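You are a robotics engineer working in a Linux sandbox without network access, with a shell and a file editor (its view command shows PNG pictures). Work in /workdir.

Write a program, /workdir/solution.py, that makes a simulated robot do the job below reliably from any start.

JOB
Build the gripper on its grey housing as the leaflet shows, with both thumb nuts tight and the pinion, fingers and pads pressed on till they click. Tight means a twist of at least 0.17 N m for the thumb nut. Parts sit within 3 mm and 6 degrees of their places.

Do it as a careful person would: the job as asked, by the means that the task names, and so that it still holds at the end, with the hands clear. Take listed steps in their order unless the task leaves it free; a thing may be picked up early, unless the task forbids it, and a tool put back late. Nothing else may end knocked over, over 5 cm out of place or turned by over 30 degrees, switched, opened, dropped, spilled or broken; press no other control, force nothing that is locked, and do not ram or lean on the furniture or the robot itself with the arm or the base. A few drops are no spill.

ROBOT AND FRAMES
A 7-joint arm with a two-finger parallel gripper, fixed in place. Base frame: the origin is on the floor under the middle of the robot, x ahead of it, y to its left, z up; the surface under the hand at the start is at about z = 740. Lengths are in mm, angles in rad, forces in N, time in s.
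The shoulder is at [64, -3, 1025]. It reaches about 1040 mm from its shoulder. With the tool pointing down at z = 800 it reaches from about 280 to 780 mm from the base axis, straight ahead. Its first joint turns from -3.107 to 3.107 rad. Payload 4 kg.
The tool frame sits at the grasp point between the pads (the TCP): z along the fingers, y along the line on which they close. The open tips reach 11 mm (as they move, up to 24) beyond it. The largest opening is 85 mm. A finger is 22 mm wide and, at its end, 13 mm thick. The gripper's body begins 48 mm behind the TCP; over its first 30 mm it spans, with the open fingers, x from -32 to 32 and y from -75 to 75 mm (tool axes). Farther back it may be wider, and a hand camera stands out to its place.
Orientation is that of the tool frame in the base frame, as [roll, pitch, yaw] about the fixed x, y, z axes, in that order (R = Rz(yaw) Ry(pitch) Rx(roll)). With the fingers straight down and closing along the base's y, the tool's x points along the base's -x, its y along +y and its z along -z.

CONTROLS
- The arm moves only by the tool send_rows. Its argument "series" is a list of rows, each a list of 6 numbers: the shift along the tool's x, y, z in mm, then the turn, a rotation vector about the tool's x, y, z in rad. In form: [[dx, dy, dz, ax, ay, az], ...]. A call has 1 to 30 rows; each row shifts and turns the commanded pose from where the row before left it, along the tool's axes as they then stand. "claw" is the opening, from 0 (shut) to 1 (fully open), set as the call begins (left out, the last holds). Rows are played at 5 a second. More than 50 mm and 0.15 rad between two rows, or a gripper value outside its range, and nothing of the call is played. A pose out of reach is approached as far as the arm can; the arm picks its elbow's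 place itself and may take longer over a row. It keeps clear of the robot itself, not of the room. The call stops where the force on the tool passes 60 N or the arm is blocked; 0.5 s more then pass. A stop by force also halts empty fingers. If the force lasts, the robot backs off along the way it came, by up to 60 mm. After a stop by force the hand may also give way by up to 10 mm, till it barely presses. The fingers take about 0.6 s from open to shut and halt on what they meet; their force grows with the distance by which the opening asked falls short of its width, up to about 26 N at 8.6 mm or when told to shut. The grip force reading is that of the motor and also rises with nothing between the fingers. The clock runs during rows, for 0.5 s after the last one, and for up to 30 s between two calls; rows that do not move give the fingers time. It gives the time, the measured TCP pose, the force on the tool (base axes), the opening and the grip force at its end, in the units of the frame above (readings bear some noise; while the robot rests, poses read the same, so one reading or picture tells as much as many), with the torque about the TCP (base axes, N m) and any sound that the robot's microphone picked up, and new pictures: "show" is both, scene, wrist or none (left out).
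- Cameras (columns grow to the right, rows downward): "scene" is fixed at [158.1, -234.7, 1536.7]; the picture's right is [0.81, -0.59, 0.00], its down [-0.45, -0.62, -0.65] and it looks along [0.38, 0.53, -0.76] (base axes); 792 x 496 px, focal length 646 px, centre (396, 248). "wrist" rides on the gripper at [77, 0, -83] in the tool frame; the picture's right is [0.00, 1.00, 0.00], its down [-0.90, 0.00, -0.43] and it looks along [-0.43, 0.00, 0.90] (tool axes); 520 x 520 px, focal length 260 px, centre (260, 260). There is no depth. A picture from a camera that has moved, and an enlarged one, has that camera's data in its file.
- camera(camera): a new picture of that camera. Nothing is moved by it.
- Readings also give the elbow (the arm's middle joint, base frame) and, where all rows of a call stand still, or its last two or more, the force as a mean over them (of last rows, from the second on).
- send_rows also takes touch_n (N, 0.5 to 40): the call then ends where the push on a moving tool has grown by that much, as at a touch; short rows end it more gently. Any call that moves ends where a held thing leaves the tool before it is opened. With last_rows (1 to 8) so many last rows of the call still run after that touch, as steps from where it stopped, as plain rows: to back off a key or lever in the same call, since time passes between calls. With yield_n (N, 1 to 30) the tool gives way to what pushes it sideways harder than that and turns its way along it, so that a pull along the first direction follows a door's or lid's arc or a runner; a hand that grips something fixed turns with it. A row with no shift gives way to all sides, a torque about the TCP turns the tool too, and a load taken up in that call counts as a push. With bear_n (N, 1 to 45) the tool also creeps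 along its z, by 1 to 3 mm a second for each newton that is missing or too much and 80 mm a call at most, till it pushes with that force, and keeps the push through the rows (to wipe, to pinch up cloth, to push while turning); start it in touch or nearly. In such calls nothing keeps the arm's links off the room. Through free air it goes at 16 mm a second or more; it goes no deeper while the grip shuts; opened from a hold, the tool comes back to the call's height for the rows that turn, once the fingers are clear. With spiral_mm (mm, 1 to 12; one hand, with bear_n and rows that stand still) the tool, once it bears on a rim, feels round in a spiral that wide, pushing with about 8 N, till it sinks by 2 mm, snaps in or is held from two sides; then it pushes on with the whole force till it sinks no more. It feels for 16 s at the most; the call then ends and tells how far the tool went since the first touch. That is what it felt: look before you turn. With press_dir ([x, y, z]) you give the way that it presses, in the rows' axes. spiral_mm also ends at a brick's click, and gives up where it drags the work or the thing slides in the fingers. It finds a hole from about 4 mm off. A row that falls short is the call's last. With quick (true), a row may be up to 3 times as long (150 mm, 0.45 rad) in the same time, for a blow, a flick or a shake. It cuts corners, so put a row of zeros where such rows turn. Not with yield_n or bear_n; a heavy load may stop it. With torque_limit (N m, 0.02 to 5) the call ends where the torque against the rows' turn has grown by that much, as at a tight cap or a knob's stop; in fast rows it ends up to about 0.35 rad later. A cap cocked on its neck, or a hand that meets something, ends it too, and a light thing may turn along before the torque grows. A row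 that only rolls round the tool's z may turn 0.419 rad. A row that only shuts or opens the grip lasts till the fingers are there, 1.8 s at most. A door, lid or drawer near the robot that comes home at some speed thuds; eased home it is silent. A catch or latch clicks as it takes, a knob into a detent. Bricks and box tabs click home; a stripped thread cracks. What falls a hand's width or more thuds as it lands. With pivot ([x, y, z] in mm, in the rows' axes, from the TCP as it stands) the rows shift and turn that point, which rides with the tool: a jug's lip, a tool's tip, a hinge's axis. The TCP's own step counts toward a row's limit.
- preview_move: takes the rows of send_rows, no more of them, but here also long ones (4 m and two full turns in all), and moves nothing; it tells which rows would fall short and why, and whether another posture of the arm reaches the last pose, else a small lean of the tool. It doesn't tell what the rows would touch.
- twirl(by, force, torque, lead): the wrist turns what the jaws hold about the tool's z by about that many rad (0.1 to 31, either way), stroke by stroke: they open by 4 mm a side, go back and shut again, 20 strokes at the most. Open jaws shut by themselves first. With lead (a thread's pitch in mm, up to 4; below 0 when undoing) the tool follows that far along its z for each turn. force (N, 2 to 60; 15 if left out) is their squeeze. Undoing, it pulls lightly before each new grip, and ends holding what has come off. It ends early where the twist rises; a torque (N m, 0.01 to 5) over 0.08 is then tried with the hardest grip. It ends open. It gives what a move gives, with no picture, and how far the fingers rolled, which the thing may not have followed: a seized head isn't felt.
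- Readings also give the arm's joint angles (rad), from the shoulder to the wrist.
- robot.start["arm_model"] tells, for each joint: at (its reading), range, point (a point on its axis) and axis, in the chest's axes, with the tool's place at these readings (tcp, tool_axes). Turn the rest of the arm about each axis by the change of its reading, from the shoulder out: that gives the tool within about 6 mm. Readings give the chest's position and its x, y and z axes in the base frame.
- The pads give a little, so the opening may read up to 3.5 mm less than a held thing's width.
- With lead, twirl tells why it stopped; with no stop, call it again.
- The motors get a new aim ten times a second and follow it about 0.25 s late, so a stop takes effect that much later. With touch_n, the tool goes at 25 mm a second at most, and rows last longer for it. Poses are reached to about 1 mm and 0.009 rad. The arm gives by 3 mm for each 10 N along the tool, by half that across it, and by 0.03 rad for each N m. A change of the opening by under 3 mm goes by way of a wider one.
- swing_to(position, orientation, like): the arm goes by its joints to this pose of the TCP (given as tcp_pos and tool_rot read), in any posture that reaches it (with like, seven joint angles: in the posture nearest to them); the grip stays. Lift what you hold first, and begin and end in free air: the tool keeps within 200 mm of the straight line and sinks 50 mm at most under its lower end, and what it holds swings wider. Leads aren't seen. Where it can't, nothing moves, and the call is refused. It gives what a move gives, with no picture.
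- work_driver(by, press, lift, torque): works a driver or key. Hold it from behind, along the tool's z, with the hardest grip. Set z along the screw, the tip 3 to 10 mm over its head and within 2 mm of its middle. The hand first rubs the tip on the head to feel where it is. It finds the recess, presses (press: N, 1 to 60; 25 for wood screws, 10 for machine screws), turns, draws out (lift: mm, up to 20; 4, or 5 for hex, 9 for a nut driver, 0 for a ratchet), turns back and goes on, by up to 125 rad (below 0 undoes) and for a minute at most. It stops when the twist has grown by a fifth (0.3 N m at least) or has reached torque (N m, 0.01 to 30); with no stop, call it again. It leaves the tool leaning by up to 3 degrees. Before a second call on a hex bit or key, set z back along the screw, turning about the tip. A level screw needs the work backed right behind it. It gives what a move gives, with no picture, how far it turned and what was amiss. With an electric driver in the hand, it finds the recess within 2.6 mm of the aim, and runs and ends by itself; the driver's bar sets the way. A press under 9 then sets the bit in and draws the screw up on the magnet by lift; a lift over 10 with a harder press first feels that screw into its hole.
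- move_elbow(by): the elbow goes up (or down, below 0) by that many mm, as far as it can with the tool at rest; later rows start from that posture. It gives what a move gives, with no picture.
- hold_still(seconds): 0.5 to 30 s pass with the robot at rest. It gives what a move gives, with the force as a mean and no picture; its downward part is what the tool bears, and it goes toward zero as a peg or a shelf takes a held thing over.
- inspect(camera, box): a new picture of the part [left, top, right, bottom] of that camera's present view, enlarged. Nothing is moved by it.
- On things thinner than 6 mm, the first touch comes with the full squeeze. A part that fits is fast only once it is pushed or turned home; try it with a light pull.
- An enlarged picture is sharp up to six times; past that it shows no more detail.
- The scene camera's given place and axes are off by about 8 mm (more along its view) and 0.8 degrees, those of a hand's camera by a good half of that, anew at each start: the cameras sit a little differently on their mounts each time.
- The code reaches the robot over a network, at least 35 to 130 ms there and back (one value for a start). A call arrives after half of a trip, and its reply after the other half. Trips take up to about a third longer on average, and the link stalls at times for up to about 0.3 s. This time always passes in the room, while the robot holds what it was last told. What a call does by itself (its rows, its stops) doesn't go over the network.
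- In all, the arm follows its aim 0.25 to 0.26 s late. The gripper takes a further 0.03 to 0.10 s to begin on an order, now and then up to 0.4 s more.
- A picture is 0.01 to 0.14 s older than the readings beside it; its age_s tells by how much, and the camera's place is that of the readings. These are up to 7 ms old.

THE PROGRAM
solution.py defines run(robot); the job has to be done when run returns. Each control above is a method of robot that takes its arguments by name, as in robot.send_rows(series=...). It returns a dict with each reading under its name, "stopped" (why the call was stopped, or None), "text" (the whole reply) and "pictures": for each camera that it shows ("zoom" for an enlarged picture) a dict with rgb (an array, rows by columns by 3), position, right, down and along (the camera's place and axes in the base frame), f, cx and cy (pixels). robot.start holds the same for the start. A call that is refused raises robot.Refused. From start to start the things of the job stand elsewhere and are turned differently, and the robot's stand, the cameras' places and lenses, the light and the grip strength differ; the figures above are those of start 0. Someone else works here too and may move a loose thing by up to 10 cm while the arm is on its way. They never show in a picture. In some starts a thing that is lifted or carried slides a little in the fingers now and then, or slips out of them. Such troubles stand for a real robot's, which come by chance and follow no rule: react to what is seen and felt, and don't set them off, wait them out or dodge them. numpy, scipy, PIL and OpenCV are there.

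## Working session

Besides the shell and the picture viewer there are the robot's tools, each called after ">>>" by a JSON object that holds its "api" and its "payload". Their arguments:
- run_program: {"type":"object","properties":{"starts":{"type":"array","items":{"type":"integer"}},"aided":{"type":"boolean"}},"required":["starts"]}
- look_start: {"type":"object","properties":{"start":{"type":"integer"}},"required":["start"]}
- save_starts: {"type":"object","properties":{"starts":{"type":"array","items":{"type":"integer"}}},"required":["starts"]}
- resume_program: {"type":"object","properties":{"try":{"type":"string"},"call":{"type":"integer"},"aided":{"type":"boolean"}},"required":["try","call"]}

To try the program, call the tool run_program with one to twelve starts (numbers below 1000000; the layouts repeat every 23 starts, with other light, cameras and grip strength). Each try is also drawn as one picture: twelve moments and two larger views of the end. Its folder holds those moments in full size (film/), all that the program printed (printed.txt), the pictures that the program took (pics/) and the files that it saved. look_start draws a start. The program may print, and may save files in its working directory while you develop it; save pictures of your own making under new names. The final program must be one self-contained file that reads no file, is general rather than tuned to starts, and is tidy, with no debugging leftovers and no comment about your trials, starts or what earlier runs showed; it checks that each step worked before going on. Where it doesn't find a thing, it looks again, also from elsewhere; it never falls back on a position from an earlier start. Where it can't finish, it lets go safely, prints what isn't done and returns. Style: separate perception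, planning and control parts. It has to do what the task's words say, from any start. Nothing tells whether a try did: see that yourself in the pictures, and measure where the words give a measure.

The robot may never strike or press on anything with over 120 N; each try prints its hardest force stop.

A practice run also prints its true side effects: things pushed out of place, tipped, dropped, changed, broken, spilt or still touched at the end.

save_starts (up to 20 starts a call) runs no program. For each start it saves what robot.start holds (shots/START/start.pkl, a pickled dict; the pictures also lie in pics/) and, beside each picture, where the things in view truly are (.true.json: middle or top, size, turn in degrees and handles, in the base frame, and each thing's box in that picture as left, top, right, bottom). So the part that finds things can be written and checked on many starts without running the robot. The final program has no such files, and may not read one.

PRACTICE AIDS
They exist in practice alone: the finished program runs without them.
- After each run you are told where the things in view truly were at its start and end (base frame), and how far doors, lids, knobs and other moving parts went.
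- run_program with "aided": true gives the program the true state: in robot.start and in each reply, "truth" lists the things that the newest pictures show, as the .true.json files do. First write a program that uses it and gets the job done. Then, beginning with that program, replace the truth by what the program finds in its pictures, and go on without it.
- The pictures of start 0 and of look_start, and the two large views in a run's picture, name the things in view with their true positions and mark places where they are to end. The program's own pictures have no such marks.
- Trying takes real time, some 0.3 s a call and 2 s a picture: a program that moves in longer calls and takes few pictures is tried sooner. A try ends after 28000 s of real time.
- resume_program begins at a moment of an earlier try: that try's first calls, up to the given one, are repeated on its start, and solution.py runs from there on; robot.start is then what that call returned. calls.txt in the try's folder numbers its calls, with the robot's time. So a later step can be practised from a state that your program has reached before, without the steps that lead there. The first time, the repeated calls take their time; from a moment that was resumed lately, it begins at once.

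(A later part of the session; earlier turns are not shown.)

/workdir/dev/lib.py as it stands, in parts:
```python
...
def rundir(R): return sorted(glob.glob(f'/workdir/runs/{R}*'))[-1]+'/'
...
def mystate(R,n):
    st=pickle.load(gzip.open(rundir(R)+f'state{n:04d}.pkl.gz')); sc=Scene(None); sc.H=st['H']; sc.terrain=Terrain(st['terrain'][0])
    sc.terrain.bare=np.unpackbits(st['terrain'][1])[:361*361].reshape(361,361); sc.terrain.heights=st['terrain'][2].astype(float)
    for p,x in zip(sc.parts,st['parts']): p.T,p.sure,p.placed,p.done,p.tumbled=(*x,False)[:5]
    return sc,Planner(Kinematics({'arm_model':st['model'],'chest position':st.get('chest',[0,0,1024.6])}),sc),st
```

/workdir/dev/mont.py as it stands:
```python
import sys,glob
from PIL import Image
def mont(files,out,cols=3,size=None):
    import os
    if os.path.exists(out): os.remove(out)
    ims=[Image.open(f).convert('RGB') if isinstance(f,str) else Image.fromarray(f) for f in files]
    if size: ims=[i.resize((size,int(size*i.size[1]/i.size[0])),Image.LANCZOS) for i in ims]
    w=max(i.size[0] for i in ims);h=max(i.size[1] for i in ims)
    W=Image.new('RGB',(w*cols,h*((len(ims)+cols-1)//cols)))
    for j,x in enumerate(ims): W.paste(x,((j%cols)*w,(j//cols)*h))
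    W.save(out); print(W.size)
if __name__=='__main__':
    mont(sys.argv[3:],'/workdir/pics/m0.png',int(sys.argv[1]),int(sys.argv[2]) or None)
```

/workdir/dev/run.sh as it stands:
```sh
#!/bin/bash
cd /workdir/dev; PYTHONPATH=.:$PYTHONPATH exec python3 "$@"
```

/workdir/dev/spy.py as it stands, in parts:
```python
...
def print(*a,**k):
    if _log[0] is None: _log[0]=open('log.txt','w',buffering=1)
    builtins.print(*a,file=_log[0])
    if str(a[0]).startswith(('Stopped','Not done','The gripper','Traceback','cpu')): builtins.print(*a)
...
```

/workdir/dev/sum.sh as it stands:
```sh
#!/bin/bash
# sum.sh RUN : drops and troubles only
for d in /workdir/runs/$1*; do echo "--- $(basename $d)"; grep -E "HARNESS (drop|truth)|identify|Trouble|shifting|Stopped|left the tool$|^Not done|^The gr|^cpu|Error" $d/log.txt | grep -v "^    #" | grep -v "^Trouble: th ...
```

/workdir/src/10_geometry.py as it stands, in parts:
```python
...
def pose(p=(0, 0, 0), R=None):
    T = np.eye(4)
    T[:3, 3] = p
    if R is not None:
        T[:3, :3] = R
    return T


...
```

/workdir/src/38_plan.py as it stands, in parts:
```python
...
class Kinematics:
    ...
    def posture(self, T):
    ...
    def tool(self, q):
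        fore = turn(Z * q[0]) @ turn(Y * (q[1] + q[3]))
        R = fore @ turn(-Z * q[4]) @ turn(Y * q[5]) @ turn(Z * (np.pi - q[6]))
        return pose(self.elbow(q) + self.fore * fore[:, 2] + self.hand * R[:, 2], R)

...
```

```bash
cd /workdir; dev/sum.sh 033 150 60 | grep -v "^  truth"
```

```text
--- 033_start10
  identify pinion False at [476, 220, 749] 4 n=34 40s 0.15/0.14/0.27 False d022_ident_pinion
  identify pinion True at [440, 260, 756] 4 n=19 15s 0.89/0.95/0.97 ([440.5, 256, 752.1], 105, 125, True) d023_ident_pinion
  shifting pinion 286.5s (32, 60, 10.27, 'tilt', 21, 52, 'esc', [6, 0, 0], 'let', 180, [347, 397, 759])
  shifting pinion 12.9s (32, 41, 5.65, 'tilt', 21, 38, 'esc', [0, 0, 0], 'let', 90, [393, 372, 756])
  shifting blue rack 3.4s (12, 26, 2, 'tilt', 0, 0, 'esc', [-14, 0, 0], 'let', 0, [326, 390, 740])
  shifting pinion 17.5s (32, 41, 5.65, 'tilt', 21, 38, 'esc', [0, 0, 0], 'let', 90, [375, 299, 756])
  identify pinion True at [407, 295, 756] 4 n=20 15s 0.85/0.86/0.96 ([406.6, 295.4, 749.2], -70, 180, True) d031_ident_pinion
  shifting pinion 27.3s (32, 46, 4.21, 'tilt', 34, 56, 'esc', [0, 0, 0], 'let', 90, [297, 283, 756])
  identify pinion True at [280, 281, 754] 4 n=16 14s 0.83/0.94/0.98 ([280.3, 281.1, 752.6], -8, 125, True) d035_ident_pinion
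  shifting pinion 21.3s (32, 46, 5.17, 'tilt', 26, 59, 'esc', [0, 0, 0], 'let', 43, [294, 283, 751])
  drop at [529.3, 303.6, 889.8]
  identify red rack True at [512, 252, 815] 4 n=14 31s 0.72/0.81/0.91 ([511.6, 225.5, 805.2], -102, 39, True) d051_ident_red_rack
  shifting red rack 5.3s (15, 24, 5.31, 'tilt', 17, 36, 'esc', [0, 0, 0], 'let', 0, [386, 402, 740])
  shifting cover 15.0s (19.5, 26, 4.84, 'tilt', 0, 0, 'esc', [0, 0, 0], 'let', 0, [306, 424, 740])
  drop at [479.4, 213.9, 883.7]
  identify cover False at [382, 207, 642] 4 n=32 51s 0.13/0.20/0.99 False d063_ident_cover
  identify cover False at [479, 214, 819] 4 n=36 36s 0.42/0.50/0.47 False d064_ident_cover
  identify cover True at [406, 190, 706] 4 n=22 13s 0.84/0.79/0.99 ([403.8, 207.4, 744.4], 111, 0, False) d065_ident_cover
Stopped: CPU GUARD
Not done: cover, nut blue end, thumb nut at the red end, blue finger, red finger, sensor pad, rubber pad
cpu 703
--- 033_start12
  shifting servo 2.6s (39.8, 54, 1, 'tilt', 0, 0, 'esc', [0, 0, 0], 'let', 0, [292, -403, 741])
  shifting nut blue end 8.9s (24.6, 39, 1.91, 'tilt', 14, 14, 'esc', [0, 0, 0], 'let', 0, [540, -96, 741])
  shifting blue rack 2.6s (12, 26, 1.14, 'tilt', 24, 24, 'esc', [0, 0, 0], 'let', 0, [223, -496, 741])
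  drop at [538.6, -287, 890.9]
  identify blue rack True at [623, -362, 758] 4 n=13 33s 0.69/0.82/1.00 ([635.6, -385.1, 750], -36, 134, True) d040_ident_blue_rack
  shifting blue rack 2.8s (12, 21, 1.22, 'tilt', 0, 44, 'esc', [0, 0, 0], 'let', 90, [318, -398, 769])
  shifting blue rack 3.8s (12, 26, 0.89, 'tilt', 24, 52, 'esc', [0, 0, 0], 'let', 14, [296, -418, 748])
  drop at [578.7, -239.4, 903.2]
  identify red rack True at [552, -251, 824] 4 n=14 31s 0.77/0.83/0.98 ([531.9, -265.8, 804], -158, 68, True) d054_ident_red_rack
  shifting red rack 18.0s (9.8, 16, 11.29, 'tilt', 26, 21, 'esc', [-3, 5, 0], 'let', 90, [584, 72, 750])
  shifting red rack 16.4s (9.8, 16, 11.29, 'tilt', 26, 21, 'esc', [-3, 5, 0], 'let', 90, [586, -1, 750])
  shifting red rack 2.8s (12, 18, 7.13, 'tilt', 37, 56, 'esc', [0, 0, 0], 'let', 0, [579, 26, 741])
  shifting red rack 2.9s (12, 18, 7.13, 'tilt', 37, 56, 'esc', [0, 0, 0], 'let', 0, [579, 26, 741])
  drop at [558.1, -309.2, 885.9]
  identify nut blue end True at [612, -396, 752] 4 n=19 8s 0.87/0.87/1.00 ([612.4, -396.1, 748], -133, 0, False) d070_ident_thumb_nut_a
  identify nut red end True at [461, -215, 751] 4 n=19 8s 0.90/0.94/1.00 ([461, -214.6, 748], 47, 0, False) d076_ident_thumb_nut_a
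  shifting blue finger 9.5s (22, 47, 5.85, 'tilt', 0, 0, 'esc', [0, 0, 0], 'let', 0, [548, -48, 741])
  drop at [444, -307.6, 948.5]
  identify blue finger True at [408, -286, 745] 4 n=19 21s 0.88/0.95/0.93 ([406.9, -286.8, 749.8], -176, 97, True) d087_ident_blue_finger
  shifting blue finger 4.5s (22, 36, 2.82, 'tilt', 1, 1, 'esc', [0, 0, 0], 'let', 97, [263, -421, 754])
  identify blue finger True at [409, -287, 746] 4 n=19 7s 0.84/0.92/0.88 ([406.3, -287.4, 749.7], 179, 97, True) d089_ident_blue_finger
  shifting blue finger 4.6s (22, 36, 2.84, 'tilt', 1, 1, 'esc', [0, 0, 0], 'let', 97, [263, -421, 754])
  shifting blue finger 3.2s (34, 48, 6.04, 'tilt', 45, 52, 'esc', [0, 0, 0], 'let', 0, [280, -381, 741])
  shifting rubber pad 2.7s (16.3, 30, 0.95, 'tilt', 24, 24, 'esc', [0, 0, 0], 'let', 0, [545, -72, 741])
  identify rubber pad True at [547, -113, 757] 4 n=27 11s 0.87/0.90/0.99 ([547.8, -113.6, 752.9], -65, 0, False) d116_ident_rubber_pad
The gripper is built.
cpu 343
--- 033_start4
  shifting servo 2.0s (19.8, 34, 0.61, 'tilt', 14, 14, 'esc', [0, 0, 0], 'let', 0, [372, 378, 741])
  drop at [524.5, 75.4, 889.8]
  identify blue rack True at [456, 134, 759] 4 n=216 158s 0.66/0.64/0.95 ([434.8, 149.5, 753.6], 130, 90, True) d037_ident_blue_rack
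  shifting blue rack 3.9s (12, 26, 3.21, 'tilt', 13, 55, 'esc', [0, 0, 0], 'let', 29, [317, 379, 744])
  drop at [585.2, 133.5, 902.2]
  identify red rack True at [556, 140, 808] 4 n=61 65s 0.73/0.85/0.90 ([550, 113.9, 800], -111, 36, True) d049_ident_red_rack
  shifting red rack 8.6s (15, 29, 7.39, 'tilt', 25, 60, 'esc', [-40, 0, 0], 'let', 0, [473, -219, 741])
  shifting red rack 7.0s (15, 29, 7.39, 'tilt', 25, 60, 'esc', [-40, 0, 0], 'let', 0, [504, -126, 741])
  identify red rack True at [477, 131, 747] 4 n=14 28s 0.71/0.86/0.98 ([458.7, 116.5, 749.4], -113, 132, True) d051_ident_red_rack
  shifting red rack 2.9s (12, 26, 0.05, 'tilt', 0, 42, 'esc', [0, 0, 0], 'let', 90, [315, 410, 769])
  shifting red rack 4.6s (12, 26, 0.28, 'tilt', 7, 54, 'esc', [0, 0, 0], 'let', 29, [383, 421, 754])
Trouble: the cover is not where it was seen.
  drop at [615.2, 155.9, 883.8]
  identify cover True at [675, 204, 735] 4 n=20 19s 0.82/0.79/0.95 ([679.1, 159.3, 744.5], -93, 0, False) d066_ident_cover
  shifting cover 10.8s (19.5, 26, 4.85, 'tilt', 0, 0, 'esc', [0, 0, 0], 'let', 0, [497, -222, 741])
  drop at [582.5, 81, 886.1]
  identify nut blue end True at [594, 79, 835] 4 n=48 10s 0.94/0.99/0.88 ([592.8, 79.3, 835.1], -88, 90, True) d075_ident_thumb_nut_a
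  shifting nut blue end 6.2s (24.6, 39, 0.89, 'tilt', 7, 55, 'esc', [0, 0, 0], 'let', 29, [573, -64, 744])
  drop at [545, 45, 885]
  identify nut red end True at [544, 45, 832] 4 n=16 4s 0.91/0.93/0.99 ([545.3, 44.5, 830.4], -90, 1, True) d084_ident_thumb_nut_a
  drop at [613, 51.6, 948.2]
  identify blue finger True at [656, 43, 753] 4 n=19 20s 0.78/0.82/0.99 ([656.3, 42.9, 749.6], 25, 97, True) d092_ident_blue_finger
  shifting blue finger 3.7s (22, 36, 2.75, 'tilt', 0, 1, 'esc', [0, 0, 0], 'let', 97, [502, -100, 754])
  shifting blue finger 2.4s (25, 39, 4.46, 'tilt', 45, 52, 'esc', [0, 0, 0], 'let', 0, [532, -130, 741])
Trouble: a move did not get through (it fell short).
Trouble: a move did not get through (it fell short).
Trouble: a move did not get through (it fell short).
Trouble: a move did not get through (it fell short).
Stopped: the hand could not be got clear.
Trouble: a move did not get through (it fell short).
Trouble: a move did not get through (it fell short).
Trouble: a move did not get through (it fell short).
Trouble: a move did not get through (it fell short).
Not done: blue finger, red finger, sensor pad, rubber pad
cpu 484
```

```bash
cd /workdir; grep -n -A30 "shifting blue finger 2.4s" runs/033_start4/log.txt | cut -c1-330; grep -A12 "shifting blue finger 4.5s" runs/033_start12/log.txt | cut -c1-200
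```

```text
714:  shifting blue finger 2.4s (25, 39, 4.46, 'tilt', 45, 52, 'esc', [0.0, 0.0, 0.0], 'let', 0, [532.0, -130.0, 741.0])
715-    #591 send_1 claw=0.459 t=1906 p=[532.8, -132.2, 925.1] F=[0.0, 0.24, 0.15] M=0.0 o=39.0 j3=0.00 j7=0.01
716-    #592 swing  t=1920 p=[541.8, -140.8, 881.3] F=[-0.6, -0.3, 0.7] M=-0.02 o=39.0 j3=2.59 j7=2.58
717-    #593 send_3 touch_n=8 t=1924 p=[542.1, -140.6, 795.5] F=[0.4, 0.2, -0.7] M=-0.01 o=39.0 j3=2.37 j7=2.53
718-  tell blue finger 0.86/0.91/0.92 n=1 0.1s ([533.0, -131.2, 748.6], -45, 97) [341] d096_tell_blue_finger
719-  confirm blue finger True ([0.13, -0.11, 1.11], [-0.002, -0.0, 0.0])
720-  REFUSED swing_to it found no way there; nothing moved {'position': [543.5152275579917, -141.83681848848317, 797.4267799966052], 'orientation': [-3.1415925677175434, 0.785398499637981, -0.7915498945106443], 'like': [-0.4368476632349451, 1.3287482976243985, 0.0, 0.5970307608254352, -0.268236821518513, 1.9562457109928324, -0.
721-    #596 send_2  t=1925 p=[542.7, -141.5, 795.9] F=[-1.3, 0.4, 0.1] M=-0.03 o=39.0 j3=2.33 j7=2.52
722-    #597 send_10 touch_n=5 t=1928 p=[521.2, -120.0, 765.9] F=[0.6, 0.0, 0.5] M=0.0 o=39.0 j3=2.25 j7=2.44
723-    #598 send_1 claw=0 t=1929 p=[521.3, -120.0, 766.0] F=[0.09, 0.43, 0.12] M=0.01 o=24.9 j3=2.25 j7=2.44
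724-    #599 send_2  t=1930 p=[522.0, -119.8, 790.9] F=[0.5, 0.3, 0.2] M=0.01 o=24.9 j3=2.25 j7=2.43
725-    #600 send_30  t=1934 p=[525.0, -129.6, 839.0] F=[0.2, -0.2, 0.0] M=0.04 o=24.9 j3=1.19 j7=3.06 out of reach, approached as far as the arm can: row 17 (row 17: joint 6, 7 
726-    #601 send_4  t=1935 p=[523.9, -128.7, 839.2] F=[-0.6, 1.0, 0.3] M=0.0 o=24.9 j3=1.19 j7=3.06 out of reach, approached as far as the arm can: row 1 (row 1: joint 6, 7 at
727-Trouble: a move did not get through (it fell short).
728-    #602 send_1  t=1936 p=[523.8, -128.6, 859.5] F=[-0.7, -1.0, 0.0] M=0.0 o=24.9 j3=1.20 j7=3.05
729-    #603 send_20  t=1938 p=[523.4, -128.8, 862.5] F=[0.3, 0.6, -0.8] M=0.03 o=24.9 j3=1.19 j7=3.06 out of reach, approached as far as the arm can: row 3 (row 3: joint 6, 7 at
730-Trouble: a move did not get through (it fell short).
731-    #604 send_1  t=1938 p=[523.9, -128.0, 882.7] F=[0.2, -0.3, -0.3] M=-0.05 o=24.9 j3=1.20 j7=3.05
732-    #605 send_20  t=1940 p=[523.0, -127.7, 884.5] F=[0.5, 0.3, -0.5] M=0.0 o=24.9 j3=1.19 j7=3.06 out of reach, approached as far as the arm can: row 3 (row 3: joint 6, 7 at
733-Trouble: a move did not get through (it fell short).
734-    #606 send_1  t=1941 p=[522.9, -127.4, 904.6] F=[-0.4, -0.5, -0.2] M=-0.03 o=24.9 j3=1.21 j7=3.05
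735-    #607 send_20  t=1943 p=[521.8, -127.1, 906.5] F=[-0.6, -0.5, -0.1] M=-0.04 o=24.9 j3=1.20 j7=3.06 out of reach, approached as far as the arm can: row 3 (row 3: joint 6, 7 at
736-Trouble: a move did not get through (it fell short).
737-Stopped: the hand could not be got clear.
738-    #608 send_1  t=1944 p=[521.6, -127.1, 926.6] F=[0.4, -0.7, -0.4] M=-0.02 o=24.9 j3=1.21 j7=3.06
739-    #609 send_20  t=1945 p=[521.3, -126.1, 928.2] F=[-0.3, -0.3, 0.2] M=0.0 o=24.9 j3=1.21 j7=3.06 out of reach, approached as far as the arm can: row 3 (row 3: joint 6, 7 at
740-Trouble: a move did not get through (it fell short).
741-    #610 send_1  t=1946 p=[520.3, -125.8, 948.3] F=[0.5, -0.3, -0.7] M=-0.02 o=24.9 j3=1.23 j7=3.06
742-    #611 send_20  t=1948 p=[520.6, -125.1, 948.3] F=[0.0, 0.1, -0.1] M=0.0 o=24.9 j3=1.22 j7=3.06 out of reach, approached as far as the arm can: row 3 (row 3: joint 6, 7 at
743-Trouble: a move did not get through (it fell short).
744-    #612 send_1  t=1949 p=[520.0, -124.8, 969.2] F=[-0.1, 0.4, -0.5] M=-0.01 o=24.9 j3=1.24 j7=3.06
  shifting blue finger 4.5s (22, 36, 2.82, 'tilt', 1, 1, 'esc', [0.0, 0.0, 0.0], 'let', 97, [263.0, -421.0, 754.0])
    #550 send_1 claw=0.424 t=1675 p=[350.1, -325.7, 997.0] F=[0.1, 0.01, 0.46] M=0.0 o=36.4 j3=0.01 j7=-1.73
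    #551 swing  t=1683 p=[378.6, -290.6, 871.3] F=[0.1, 0.1, -0.6] M=-0.01 o=36.4 j3=-0.00 j7=0.88
    #552 send_3 touch_n=8 t=1687 p=[376.9, -289.9, 798.8] F=[-0.4, 0.3, -0.2] M=0.01 o=36.4 j3=-0.00 j7=0.87
  tell blue finger 0.91/0.91/0.85 n=1 0.1s ([407.0, -286.7, 749.8], -176, 97) [317] d088_tell_blue_finger
  confirm blue finger True ([-0.02, 0.05, -0.19], [-0.001, 0.0, 0.0])
    #554 swing  t=1688 p=[378.1, -290.1, 799.3] F=[0.8, 0.2, -0.2] M=-0.01 o=36.4 j3=-0.00 j7=0.87
    #555 send_8 touch_n=5 t=1690 p=[378.2, -291.0, 768.0] F=[-0.2, -1.0, 0.2] M=-0.02 o=36.4 j3=0.00 j7=0.87
    #556 send_1 claw=0 t=1691 p=[378.1, -290.9, 767.8] F=[0.06, -0.07, 0.01] M=-0.01 o=21.8 j3=0.00 j7=0.87
    #557 send_2  t=1692 p=[378.6, -290.3, 793.1] F=[0.3, -0.2, 0.0] M=0.02 o=0.0 j3=-0.00 j7=0.87
    #558 send_26  t=1693 p=[378.7, -290.5, 793.2] F=[0.0, -0.7, -0.2] M=0.0 o=0.0 j3=-0.00 j7=0.87 stopped in row 1: the held thing left the tool; the commanded pose is now t
Trouble: the part slipped out of the fingers.
    #559 send_4  t=1695 p=[378.2, -290.0, 924.8] F=[-0.4, 0.7, -0.7] M=-0.03 o=0.0 j3=-0.01 j7=0.87
```

```bash
cd /workdir; cat > dev/t12.py <<'E'
from lib import *
import glob
f=sorted(glob.glob(rundir('033_start4')+'state*'))[-1]; sc,pl,st=mystate('033_start4',int(f[-11:-7])); K=pl.kinematics; print(K.limits)
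Rm=Rotation.from_euler('xyz',[-3.1415925677175434, 0.785398499637981, -0.7915498945106443]).as_matrix()
for z in (766,797,840,881): T=pose([542,-141,z],Rm); print(K.posture(T).round(2),np.abs(K.tool(K.posture(T))-T).max())
E
dev/run.sh t12.py; grep -n "^59[0-3] \|^60[0-1] " runs/033_start4/calls.txt | head; grep -c . runs/033_start4/calls.txt; for r in runs/02[2-9]* runs/03*; do grep -H -E "j3=-?([1-9]|0\.[7-9])" $r/log.txt 2>/dev/null | wc -l; done | tr '\n' ' '
```

```text
[3.05433 2.19911 3.05433 2.53073 3.05433 2.04204 3.05433]
[-0.44  1.37  0.    0.6  -0.26  1.91 -0.35] 4.440892098500626e-16
[-0.44  1.32  0.    0.61 -0.27  1.95 -0.36] 2.2737367544323206e-13
[-0.44  1.26  0.    0.61 -0.27  2.01 -0.38] 1.1368683772161603e-13
[-0.44  1.22  0.    0.58 -0.29  2.08 -0.4 ] 2.842170943040401e-14
590:590 1897.2 s send_rows
591:591 1898.2 s send_rows
592:592 1899.2 s send_rows
593:593 1900.4 s send_rows
600:600 1924.1 s inspect
601:601 1925.2 s send_rows
624
0 0 0 0 0 1 1 0 0 0 0 0 0 0 0 0 0 0 0 0 0 0 0 0 0 0 0 3 0 1 0 1 0 0 1 1 1 1 1 0 1 0 5 16 10 7 1 0 1 11 17 25 1 21 45 
```

```bash
cd /workdir; wc -l src/*; cat dev/build.sh; cat src/10_geometry.py src/15_kit.py
```

```text
   291 src/10_geometry.py
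   236 src/15_kit.py
   302 src/20_view.py
   145 src/30_find.py
   356 src/35_scene.py
   517 src/38_plan.py
   119 src/40_arm.py
   407 src/50_job.py
  2373 total
#!/bin/bash
# build.sh        -> final file;  build.sh dev [extra.py] -> with logging
cd /workdir
if [ "$1" = dev ]; then cat src/*.py dev/spy.py ${2:+dev/$2} > solution.py; else cat src/*.py > solution.py; fi
python3 -m py_compile solution.py && python3 -m pyflakes solution.py 2>/dev/null; wc -l solution.py
"""Builds the rack-and-pinion gripper on its housing, in the order of the leaflet.

Geometry and the kit's models come first, then perception, planning and control.
"""

import contextlib
import functools
import itertools
import re
from collections import namedtuple

import cv2
import numpy as np
from numpy.lib.stride_tricks import sliding_window_view
from scipy.ndimage import distance_transform_edt
from scipy.optimize import least_squares
from scipy.spatial import ConvexHull
from scipy.spatial.transform import Rotation

# ----------------------------------------------------------------------------
# Geometry: poses are 4x4 matrices, lengths in mm, angles in rad
# ----------------------------------------------------------------------------

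X, Y, Z = np.eye(3)
LEVEL = X + Y
DOWN = np.diag([-1.0, 1.0, -1.0])


def pose(p=(0, 0, 0), R=None):
    T = np.eye(4)
    T[:3, 3] = p
    if R is not None:
        T[:3, :3] = R
    return T


def turn(vector):
    return cv2.Rodrigues(np.array(vector, float))[0]


def turn_vector(R):
    return Rotation.from_matrix(R[:3, :3]).as_rotvec()


def flat_pose(x, y, z, yaw=0.0):
    return pose((x, y, z), turn(Z * yaw))


def twist(v):
    """The pose of a shift v[:3] and a rotation vector v[3:]."""
    return pose(v[:3], turn(v[3:6]))


def inverse(T):
    return pose(-T[:3, :3].T @ T[:3, 3], T[:3, :3].T)


def apply(T, points):
    return np.asarray(points, float) @ T[:3, :3].T + T[:3, 3]


def shifted(T, d):
    return pose(T[:3, 3] + d, T[:3, :3])


def turned(T, vector, point):
    """The pose T after a rotation about a point."""
    R = turn(vector)
    return pose(point - R @ point, R) @ T


def yaw_of(T):
    return np.arctan2(T[1, 0], T[0, 0])


def tilt_of(T):
    return np.arccos(np.clip(T[2, 2], -1, 1))


def wrap(angle, period=2 * np.pi):
    return (angle + period / 2) % period - period / 2


def ramp(value, low, high):
    return np.clip((value - low) / (high - low), 0, 1)


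def unit(v):
    return v / np.maximum(np.linalg.norm(v, axis=-1, keepdims=True), 1e-12)


def turning(a, b):
    """The least rotation vector that takes direction a to direction b."""
    axis = np.cross(a, b)
    sine = np.linalg.norm(axis)
    return (axis / sine if sine > 1e-9 else X) * np.arctan2(sine, a @ b)


def distance(A, B):
    return np.linalg.norm((A - B)[:3, 3])


def is_near(A, B, shift, angle):
    return distance(A, B) < shift and np.trace(A[:3, :3].T @ B[:3, :3]) > 1 + 2 * np.cos(angle)


class Solid:
    """A convex prism: an anticlockwise outline drawn out from z0 to z1, with eased edges."""

    def __init__(self, outline, z0, z1, bevel=0.0, frame=None):
        self.outline, self.z = np.array(outline, float), (z0, z1)
        self.bevel = bevel
        self.frame = np.eye(4) if frame is None else frame
        side = unit(np.roll(self.outline, -1, 0) - self.outline)
        self.sides = np.c_[side[:, 1], -side[:, 0], np.zeros(len(side))]
        normals = np.vstack([self.sides, Z, -Z])
        offsets = np.r_[(self.sides[:, :2] * self.outline).sum(1), z1, -z0]
        self.normals = normals @ self.frame[:3, :3].T
        self.offsets = offsets + self.normals @ self.frame[:3, 3]
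        self.corners = apply(self.frame, [(*c, z) for z in self.z for c in self.outline])
        self.middle = self.corners.mean(0)
        self.reach = np.linalg.norm(self.corners - self.middle, axis=1).max()
        self.volume = cv2.contourArea(self.outline.astype(np.float32)) * (z1 - z0)

    def surface(self, spacing):
        """Points all over the surface."""
        def spread(a, b):
            return np.linspace(a, b, int(np.linalg.norm(b - a) / spacing) + 2)

        ends = zip(self.outline, np.roll(self.outline, -1, 0))
        rim = np.vstack([spread(a, b)[:-1] for a, b in ends])
        grid = np.array(list(itertools.product(*map(spread, rim.min(0), rim.max(0)))))
        cap = grid[((grid[:, None] - self.outline) * self.sides[:, :2]).sum(2).max(1) < -0.1]
        return apply(self.frame, [(*p, z) for z in spread(*self.z) for p in rim]
                     + [(*p, z) for z in self.z for p in cap])

    def edges(self, step):
        """Points on the edges, with the edge's direction and the normals of its two faces."""
        out = []
        for i, a in enumerate(self.outline):
            b, n = self.outline[(i + 1) % len(self.outline)], self.sides[i]
            out += [line((*a, self.z[1]), (*b, self.z[1]), step, n, Z),
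                    line((*a, self.z[0]), (*b, self.z[0]), step, n, -Z),
                    line((*a, self.z[0]), (*a, self.z[1]), step, n, self.sides[i - 1])]
        return [self.edge_table(e) for e in out]

    def contours(self, eye, step):
        """Like the edges: the lines along which an eye's rays graze a curved face."""
        return []

    def edge_table(self, edge):
        """An edge in the shape's frame, with columns for its bevel and for being a mark."""
        e = edge.reshape(-1, 4, 3) @ self.frame[:3, :3].T
        e[:, 0] += self.frame[:3, 3]
        eased = (edge[:, 11] > -0.5) | (self.z[0] <= 0)
        return np.column_stack([e.reshape(-1, 12), self.bevel * eased, np.zeros(len(e))])

    def hit(self, eye, rays):
        """Where the rays enter the solid (inf if they miss it), and the normal there."""
        slope = self.normals @ rays.T
        room = self.offsets - self.normals @ eye
        t = room[:, None] / np.where(np.abs(slope) < 1e-9, 1e-9, slope)
        entry = np.where(slope <= -1e-9, t, -np.inf)
        near, far = entry.max(0), np.where(slope > -1e-9, t, np.inf).min(0)
        return np.where((near < far) & (near > 0), near, np.inf), self.normals[entry.argmax(0)]


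class Cylinder(Solid):
    def __init__(self, x, y, radius, z0, z1, bevel=0.0, frame=None):
        a = np.linspace(0, 2 * np.pi, 24, endpoint=False)
        outline = np.c_[x + radius * np.cos(a), y + radius * np.sin(a)]
        super().__init__(outline, z0, z1, bevel, frame)
        self.centre, self.radius = np.array([x, y, 0.0]), radius

    def edges(self, step):
        return [self.edge_table(ring(*self.centre[:2], z, self.radius, step, face))
                for z, face in zip(self.z, (-Z, Z))]

    def contours(self, eye, step):
        d, out = (apply(inverse(self.frame), eye) - self.centre)[:2], []
        for sign in (1, -1) if np.hypot(*d) > 1.5 * self.radius else ():
            a = np.arctan2(d[1], d[0]) + sign * np.arccos(self.radius / np.hypot(*d))
            n = np.array([np.cos(a), np.sin(a), 0])
            foot = self.centre + self.radius * n
            out.append(self.edge_table(line(foot + Z * self.z[0], foot + Z * self.z[1], step, n, n)))
        return out


def box(x0, x1, y0, y1, z0, z1, bevel=0.0):
    (x0, x1), (y0, y1) = sorted((x0, x1)), sorted((y0, y1))
    return Solid([(x0, y0), (x1, y0), (x1, y1), (x0, y1)], z0, z1, bevel)


def line(a, b, step, n1=Z, n2=Z):
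    a, b = np.array(a, float), np.array(b, float)
    count = max(1, int(np.linalg.norm(b - a) / step))
    points = a + (np.arange(count)[:, None] + 0.5) / count * (b - a)
    return np.hstack([points, np.tile(np.r_[unit(b - a), n1, n2], (count, 1))])


def ring(x, y, z, radius, step, face=Z):
    a = np.linspace(0, 2 * np.pi, max(12, int(6.3 * radius / step)), endpoint=False)
    n = np.c_[np.cos(a), np.sin(a), 0 * a]
    return np.hstack([n * radius + (x, y, z), np.cross(Z, n), n, np.tile(face, (len(a), 1))])


def cast(solids, eye, rays):
    """Distance to the first solid along each ray, and its normal there."""
    depth, normal = np.full(len(rays), np.inf), np.zeros((len(rays), 3))
    for solid in solids:
        way = solid.middle - eye
        close = np.flatnonzero(way @ way - (rays @ way) ** 2 < solid.reach ** 2)
        if len(close):
            t, n = solid.hit(eye, rays[close])
            nearer = t < depth[close] - 1e-3
            depth[close[nearer]], normal[close[nearer]] = t[nearer], n[nearer]
    return depth, normal


class Shape:
    """A part's model: solids, and marks (rims of holes, borders of labels) on their faces."""

    def __init__(self, solids, marks=(), step=1.5, hidden=()):
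        self.solids, self.step = list(solids), step
        self.marks, self.bulk = list(marks), self.solids + list(hidden)
        self.corners = np.vstack([s.corners for s in self.bulk])
        self.low, self.high = self.corners.min(0), self.corners.max(0)
        self.middle = (self.low + self.high) / 2
        self.radius = np.linalg.norm(self.corners - self.middle, axis=1).max()
        self.mass_centre = np.average([s.middle for s in self.bulk], axis=0,
                                      weights=[s.volume for s in self.bulk])

    def gap(self, T, points, limit):
        """The least distance, up to `limit`, from the points to the shape at pose T."""
        local = apply(inverse(T), points)
        local = local[(np.abs(local - self.middle) < self.high - self.middle + limit).all(1)]
        if not len(local):
            return limit
        return min(limit, *((local @ s.normals.T - s.offsets).max(1).min() for s in self.bulk))

    def set_down(self, down):
        """The pose in which a direction points down and the shape touches z = 0 at the origin."""
        R = turn(turning(down, -Z))
        return pose(-(R @ self.middle) * LEVEL - Z * (self.corners @ R[2]).min(), R)

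    def poise(self, down):
        """How high the centre of mass is while a direction points down."""
        return ((self.corners - self.mass_centre) @ down).max()

    def settles(self, side, lean):
        """Whether the shape sinks back on to a stable side if tipped a bit more than by `lean`."""
        path = np.linspace(0, lean + 0.4 * unit(lean), 8)
        return (np.diff([self.poise(turn(v) @ side) for v in path]) > 0).all()

    def firm_sides(self):
        """The directions that can point down while the shape lies still and doesn't tower."""
        planes = np.unique(ConvexHull(self.corners).equations.round(6), axis=0)
        heights = -(planes[:, :3] @ self.mass_centre + planes[:, 3])
        feet = self.mass_centre + heights[:, None] * planes[:, :3]
        still = (feet @ planes[:, :3].T + planes[:, 3]).max(1) < 1e-3
        return planes[still & (heights < 3 * heights.min()), :3]

    def _fixed_edges(self):
        marks = [np.c_[m, np.zeros(len(m)), np.ones(len(m))] for m in self.marks]
        return np.vstack([e for s in self.solids for e in s.edges(self.step)] + marks)

    def edges(self, eye):
        """All edge points, sharp and as the eye sees the eased edge, with their directions."""
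        e = np.vstack([self._fixed_edges]
                      + [e for s in self.solids for e in s.contours(eye, self.step)])
        sharp, along, n1, n2, bevel = e[:, :3], e[:, 3:6], e[:, 6:9], e[:, 9:12], e[:, 12:13]
        ray = unit(sharp - eye)
        across = unit(np.cross(along, ray))
        across *= np.where(((n1 + n2) * across).sum(1) < 0, -1, 1)[:, None]
        facing = np.sort([-(n1 * ray).sum(1), -(n2 * ray).sum(1)], axis=0)
        crease = facing[0] > 0.25
        grazed = (facing[0] < -0.5) & (np.abs(facing[1]) < 0.15) & (e[:, 13] == 0)
        inner = sharp - bevel * (n1 + n2) / (1 + (n1 * n2).sum(1, keepdims=True))
        eased = inner + bevel * np.where(crease[:, None], unit(n1 + n2), across)
        return sharp[~grazed], eased[~grazed], along[~grazed], across[~grazed], e[~grazed, 13] > 0

    def visible(self, eye, sharp, across, is_mark):
        """Which edge points show as a step in the picture, and which of them as the outline."""
        dist = np.linalg.norm(sharp - eye, axis=1)
        d1, n1 = cast(self.bulk, eye, unit(sharp + 0.25 * across - eye))
        d2, n2 = cast(self.bulk, eye, unit(sharp - 0.25 * across - eye))
        d1, d2 = np.minimum(d1, 1e6), np.minimum(d2, 1e6)
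        here = np.abs(np.minimum(d1, d2) - dist) < 1.5
        differs = ((n1 * n2).sum(1) < 0.8) | (np.abs(d1 - d2) > 2.0)
        return here & (differs | is_mark), np.maximum(d1, d2) >= 1e6


# ----------------------------------------------------------------------------
# The kit. The housing's frame lies on the bench under the servo's shaft, with x towards the
# blue mark and both marks on the -y face. Each part's frame lies in its underside.
# ----------------------------------------------------------------------------

BENCH_Z = 740.0
CHANNEL_Z, DECK_Z, STUD_X, POST_X = 63.8, 74.3, 80.0, 38.0
TOOTH_ANGLE, PITCH_RADIUS, THREAD_PITCH = np.pi / 7, 14.0, 1.0


def frame_marks(centre, u, v, step):
    corners = [np.array(centre) + a * u + b * v for a, b in ((1, 1), (1, -1), (-1, -1), (-1, 1))]
    return [line(corners[i - 1], corners[i], step) for i in range(4)]


def housing_shape():
    solids = [box(-94.1, 94.1, -35, 35, 16.4, 25.2, 0.8),
              box(10.6, 31.2, -10.5, 10.5, 25.2, 39.7), box(-33, -30.9, -10.5, 10.5, 25.2, 39.7)]
    marks = []
    for k in (1, -1):
        solids += [box(k * 66.1, k * 94.1, -35, 35, 25.2, DECK_Z, 0.8),
                   box(k * 31.2, k * 66.1, -35, 35, 25.2, CHANNEL_Z, 0.8),
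                   box(-31.2, 31.2, k * 10.5, k * 15.1, 25.2, 39.7),
                   Cylinder(k * STUD_X, 0, 2.95, DECK_Z, 89.1, 0.9)]
        for j in (1, -1):
            solids += [box(k * 31.2, k * 66.1, j * 29.05, j * 35, CHANNEL_Z, 72.2, 0.5),
                       box(k * 31.2, k * 66.1, j * 12.2, j * 15.9, CHANNEL_Z, 66.1, 0.3)]
        marks += frame_marks((k * 50.15, -35.1, 45.6), 8.1 * X, 8.1 * Z, 2.0)
    return Shape(solids, marks, 2.0, hidden=[Cylinder(0, 0, 56, 0, 5.2)])


HOUSING = housing_shape()


def servo_shape():
    return Shape([box(-19.88, 19.88, -9.88, 9.88, 0, 35.9, 0.8),
                  Cylinder(10, 0, 6.95, 35.9, 40.9, 0.3),
                  Cylinder(10, 0, 2.95, 40.9, 48.9, 1.3)], step=1.0)


def pinion_shape():
    tooth = [(11.3, -1.35), (14, -1.35), (16, -0.45), (16, 0.45), (14, 1.35), (11.3, 1.35)]
    solids = [Cylinder(0, 0, 8.05, 7.1, 18.1, 0.4), Cylinder(0, 0, 11.6, 0, 7.1)]
    solids += [Solid(tooth, 0, 7.1, 0, flat_pose(0, 0, 0, i * TOOTH_ANGLE)) for i in range(14)]
    return Shape(solids, [ring(0, 0, z, 3.3, 1.0) for z in (0, 18.1)], 1.0)


def rack_shape():
    solids = [box(-6, 6, -7.5, 7.5, 0, 34, 0.8), box(-12.1, 88, -28.4, -16.4, 0, 9.8, 0.4),
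              box(-6, 6, -16.4, -7.5, 3, 9.8, 0.3)]
    for x in 19.1 + 2 * np.pi * np.arange(11):
        tooth = [(x - 2.15, -16.4), (x + 2.15, -16.4), (x + 0.5, -11.8), (x - 0.5, -11.8)]
        solids.append(Solid(tooth, 2, 9.8))
    return Shape(solids, step=1.2)


def cover_shape():
    solids = [box(-94, 94, k * 9.55, k * 29, 0, 7.9, 0.15) for k in (1, -1)]
    solids += [box(k * 56.2, k * 94, -9.55, 9.55, 0, 7.9, 0.15) for k in (1, -1)]
    return Shape(solids, [ring(k * STUD_X, 0, 7.9, 3.8, 1.5) for k in (1, -1)], 2.0)


def nut_shape():
    return Shape([Cylinder(0, 0, 12.5, 4, 14, 0.5), Cylinder(0, 0, 8, 0, 4)],
                 [ring(0, 0, z, 3.25, 1.0) for z in (0, 14)], 1.0)


def finger_shape(half_width):
    sideways = pose(R=np.array([Y, Z, X]).T)
    return Shape([box(-11, 11, -12.5, 12.5, 0, 18.6, 0.8),
                  box(-3, 3, -half_width, half_width, 18.6, 86, 0.8),
                  Cylinder(0, 45.8, 17, -2.95, 2.95, 0.2, sideways)], step=1.2)


def pad_shape(half_width):
    socket = frame_marks((0, 0, 0), 3.4 * X, (half_width + 0.4) * Y, 1.0)
    return Shape([box(-8, 8, -half_width - 4.5, half_width + 4.5, 0, 23.9, 0.8)],
                 socket, 1.0)


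# Where jaws can hold a part: the point between them, the line on which they close, the width
# there, how far the fingertips go beyond the point, and a cost that ranks the grips.
Grip = namedtuple("Grip", "centre axis width depth cost")


def round_grips(z, width, depth, cost, count):
    return [Grip(z * Z, turn(Z * np.pi * i / count) @ X, width, depth, cost) for i in range(count)]


def box_grips(centre, widths, depth, costs):
    return [Grip(centre, axis, width, depth, cost)
            for axis, width, cost in zip((X, Y, Z), widths, costs)]


class Part:
    """A part, its place in the assembly, and what is known of it at present.

    seat: its pose in the housing's frame. entry: how far above the seat it meets its mate.
    turns: how many turns about z look alike. base: the part whose true place decides the seat,
    by where it has the point `mate`, along the axes `follows`.
    reversible: whether it is the same upside down.
    T: its pose as last known. sure: whether the last look found it there.
    tumbled: whether it may lie anyhow since then. placed: whether it was put on its mate.
    done: whether it was fastened and checked too.
    doubts: poses that a closer look did not bear out. mishaps: grasps that failed on it.
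    """

    def __init__(self, name, colour, shape, grips, seat, entry, turns=1, base=None,
                 fastening=None, reversible=False, mate=None, follows=LEVEL):
        self.name, self.colour, self.shape, self.grips = name, colour, shape, grips
        self.seat, self.entry, self.turns, self.base = seat, entry, turns, base
        self.fastening, self.reversible, self.period = fastening, reversible, 2 * np.pi / turns
        self.mate, self.follows = seat[:3, 3] + entry * Z if mate is None else mate, follows
        self.points = np.vstack([s.surface(6.0) for s in shape.solids])
        self.upright = shape.set_down(-Z)
        self.sides = np.array([-Z] + [side for side in shape.firm_sides() if side[2] > -0.98])
        self.leeway, self.grain = np.clip(shape.radius, 28, 70), max(1.5, shape.radius / 22)
        self.step = min(4 * self.grain / shape.radius, 0.3)
        self.T, self.sure, self.tumbled, self.placed, self.done = None, False, False, False, False
        self.doubts, self.mishaps = [], []

    def headings(self):
        """Yaws to try, so close that the part's rim steps by a few mm."""
        step = np.clip(6 / self.shape.radius, 0.09, 0.3)
        return np.linspace(0, self.period, int(self.period / step) + 1, False)

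    def aspects(self):
        """Directions from which the part may be seen, a step apart."""
        for polar in np.arange(self.step / 2, np.pi / (1 + self.reversible), self.step):
            count = int(self.period * np.sin(polar) / self.step) + 1
            for azimuth in np.linspace(0, self.period, count, False):
                yield turn(Z * azimuth) @ turn(Y * polar) @ Z

    def settled(self, T):
        """The pose in which the part comes to lie if it is let go on the bench at T."""
        side = T[:3, :3] @ self.sides[(self.sides @ T[2, :3]).argmin()]
        foot = min(apply(T, self.shape.corners), key=lambda corner: corner[2])
        T = turned(T, turning(side, -Z), foot)
        return shifted(T, Z * (foot[2] - apply(T, self.shape.corners)[:, 2].min()))

    @property
    def place(self):
        return apply(self.T, self.shape.middle)

    def was_doubted(self, T):
        return any(is_near(other, doubt, 8, 0.3) for other in self.alike(T) for doubt in self.doubts)

    def alike(self, T):
        """The poses that look the same as T."""
        return [T @ flat_pose(0, 0, 0, self.period * i) for i in range(self.turns)]


def kit():
    """The parts in the order of the leaflet."""
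    servo = Part("servo", "black", servo_shape(),
                 box_grips(22 * Z, (39.8, 19.8), 4, (1, 0))
                 + box_grips(28 * Z, (39.8, 19.8), 1, (3, 2))
                 + box_grips(10 * Z, (39.8, 19.8), 1, (4, 3)), pose((-10, 0, 26)), 14)
    pinion = Part("pinion", "white", pinion_shape(),
                  round_grips(12.6, 16.1, 4, 0, 24) + round_grips(13.4, 16.1, 0.5, 1.5, 24)
                  + round_grips(4.5, 32, 5, 3, 14) + [Grip(9.05 * Z, Z, 18.1, 5, 4)],
                  pose((0, 0, 66.9)), 8, 14, servo, "click")
    on_bar = [Grip(np.array([-3, -10.45, 5]), Y, 35.9, 2, 6)]
    for x in (25, 50, 75):
        on_bar += [Grip(np.array([x, -20.1, 6]), Y, 16.6, 3, 6),
                   Grip(np.array([x, -22.4, 4.9]), Z, 9.8, 4, 6)]
    racks, nuts, fingers, pads = [], [], [], []
    for k, colour, half_width, pad_name, pad_colour in ((1, "blue", 11, "sensor", "yellow"),
                                                        (-1, "red", 9, "rubber", "black")):
        post = flat_pose(k * POST_X, 0, CHANNEL_Z, np.pi * (k > 0))
        racks.append(Part(f"{colour} rack", colour, rack_shape(),
                          box_grips(22 * Z, (12, 15), 8, (0, 0.6))
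                          + box_grips(27 * Z, (12, 15), 3, (2, 3)) + on_bar,
                          post, 9, 1, pinion, mate=k * PITCH_RADIUS * Y + DECK_Z * Z, follows=X))
        nuts.append(Part(f"thumb nut at the {colour} end", "brass", nut_shape(),
                         round_grips(7, 24.6, 4.5, 0, 24) + round_grips(12, 24.6, 4.5, 1.5, 24)
                         + round_grips(8, 24.6, 8, 0.5, 24) + [Grip(7 * Z, Z, 14, 5, 4)],
                         pose((k * STUD_X, 0, 82.2)), 7, 24, fastening="screw"))
        fingers.append(Part(f"{colour} finger", colour, finger_shape(half_width),
                            box_grips(72 * Z, (6, 2 * half_width), 9, (0, 1.5))
                            + box_grips(80 * Z, (6, 2 * half_width), 3, (2.5, 3))
                            + box_grips(45.8 * Z, (6, 34), 8, (3, 3))
                            + box_grips(10 * Z, (22, 25), 5, (2, 2)),
                            post @ pose(20.2 * Z), 14, 2, racks[-1], "click"))
        sleeve = (16.3, 2 * half_width + 9, 23.9)
        pads.append(Part(f"{pad_name} pad", pad_colour, pad_shape(half_width),
                         box_grips(12 * Z, sleeve, 7, (0, 0.6, 4))
                         + box_grips(17 * Z, sleeve, 2, (2, 2.5))
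                         + box_grips(7 * Z, sleeve, 2, (3, 3.5)),
                         post @ pose(88.2 * Z), 18, 2, fingers[-1], "click"))
    across = [Grip(np.array([x, y, 4]), Y, width, 2.5, cost + abs(x) / 12)
              for x in (0, -15, 15, -30, 30, -42, 42)
              for y, width, cost in ((0, 58, 0), (-19.3, 19.5, 3), (19.3, 19.5, 3))]
    on_edge = [Grip(np.array([x, y, 3.95]), Z, 7.9, 3, 6) for x in (-70, 0, 70) for y in (-19, 19)]
    cover = Part("cover", "white", cover_shape(), across + on_edge, pose(DECK_Z * Z), 24, 2,
                 reversible=True)
    return [servo, pinion, *racks, cover, *nuts, *fingers, *pads]


# ----------------------------------------------------------------------------
# The hand, in the tool frame
# ----------------------------------------------------------------------------

FULL_OPENING, PAD_WIDTH = 85.0, 22.0
EYE = np.array([77.0, 0.0, -83.0])


def tip_reach(opening):
    """How far the fingertips stand beyond the TCP: they swing on links 57.5 mm long."""
    return np.sqrt(57.5 ** 2 - (opening / 2 - 5.6) ** 2) - 33.0


@functools.lru_cache(None)
def hand_model(opening):
    """The shape of the hand at a whole number of mm of opening, and points all over it."""
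    h, tip = opening / 2, tip_reach(opening)
    fingers, links = [], []
    for k in (1, -1):
        along_x = pose(R=np.array([k * Y, Z, k * X]).T)
        pad = [(h, tip), (h, tip - 38), (h + 14, tip - 38), (h + 13, tip)]
        knuckle = [(h + 0.5, tip - 36), (h + 0.5, tip - 50), (h + 31, tip - 58),
                   (h + 31, tip - 46), (h + 14, tip - 35)]
        inner = [(h + 1, tip - 42), (5, -78), (19, -86), (h + 14, tip - 50)]
        outer = [(63, -35), (55, -96), (68, -96), (75, -35)]
        palm = [(0, -48), (0, -105), (38, -105), (47, -80), (20, -48)]
        fingers.append(Solid(pad, -PAD_WIDTH / 2, PAD_WIDTH / 2, frame=along_x))
        links += [Solid(outline, -half, half, frame=along_x)
                  for outline, half in ((knuckle, 14), (inner, 20), (outer, 14), (palm, 22))]
    body = [box(-32, 32, -30, 30, -105, -68), Cylinder(0, 0, 41, -250, -100),
            box(64, 100, -14, 14, -120, -82), box(-56, -30, -17, 17, -122, -84),
            box(30, 80, -48, 48, -170, -140)]
    points = [s.surface(spacing) for solids, spacing in ((fingers, 5), (links, 10), (body, 22))
              for s in solids]
    return Shape(fingers + links + body), np.vstack(points)
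```

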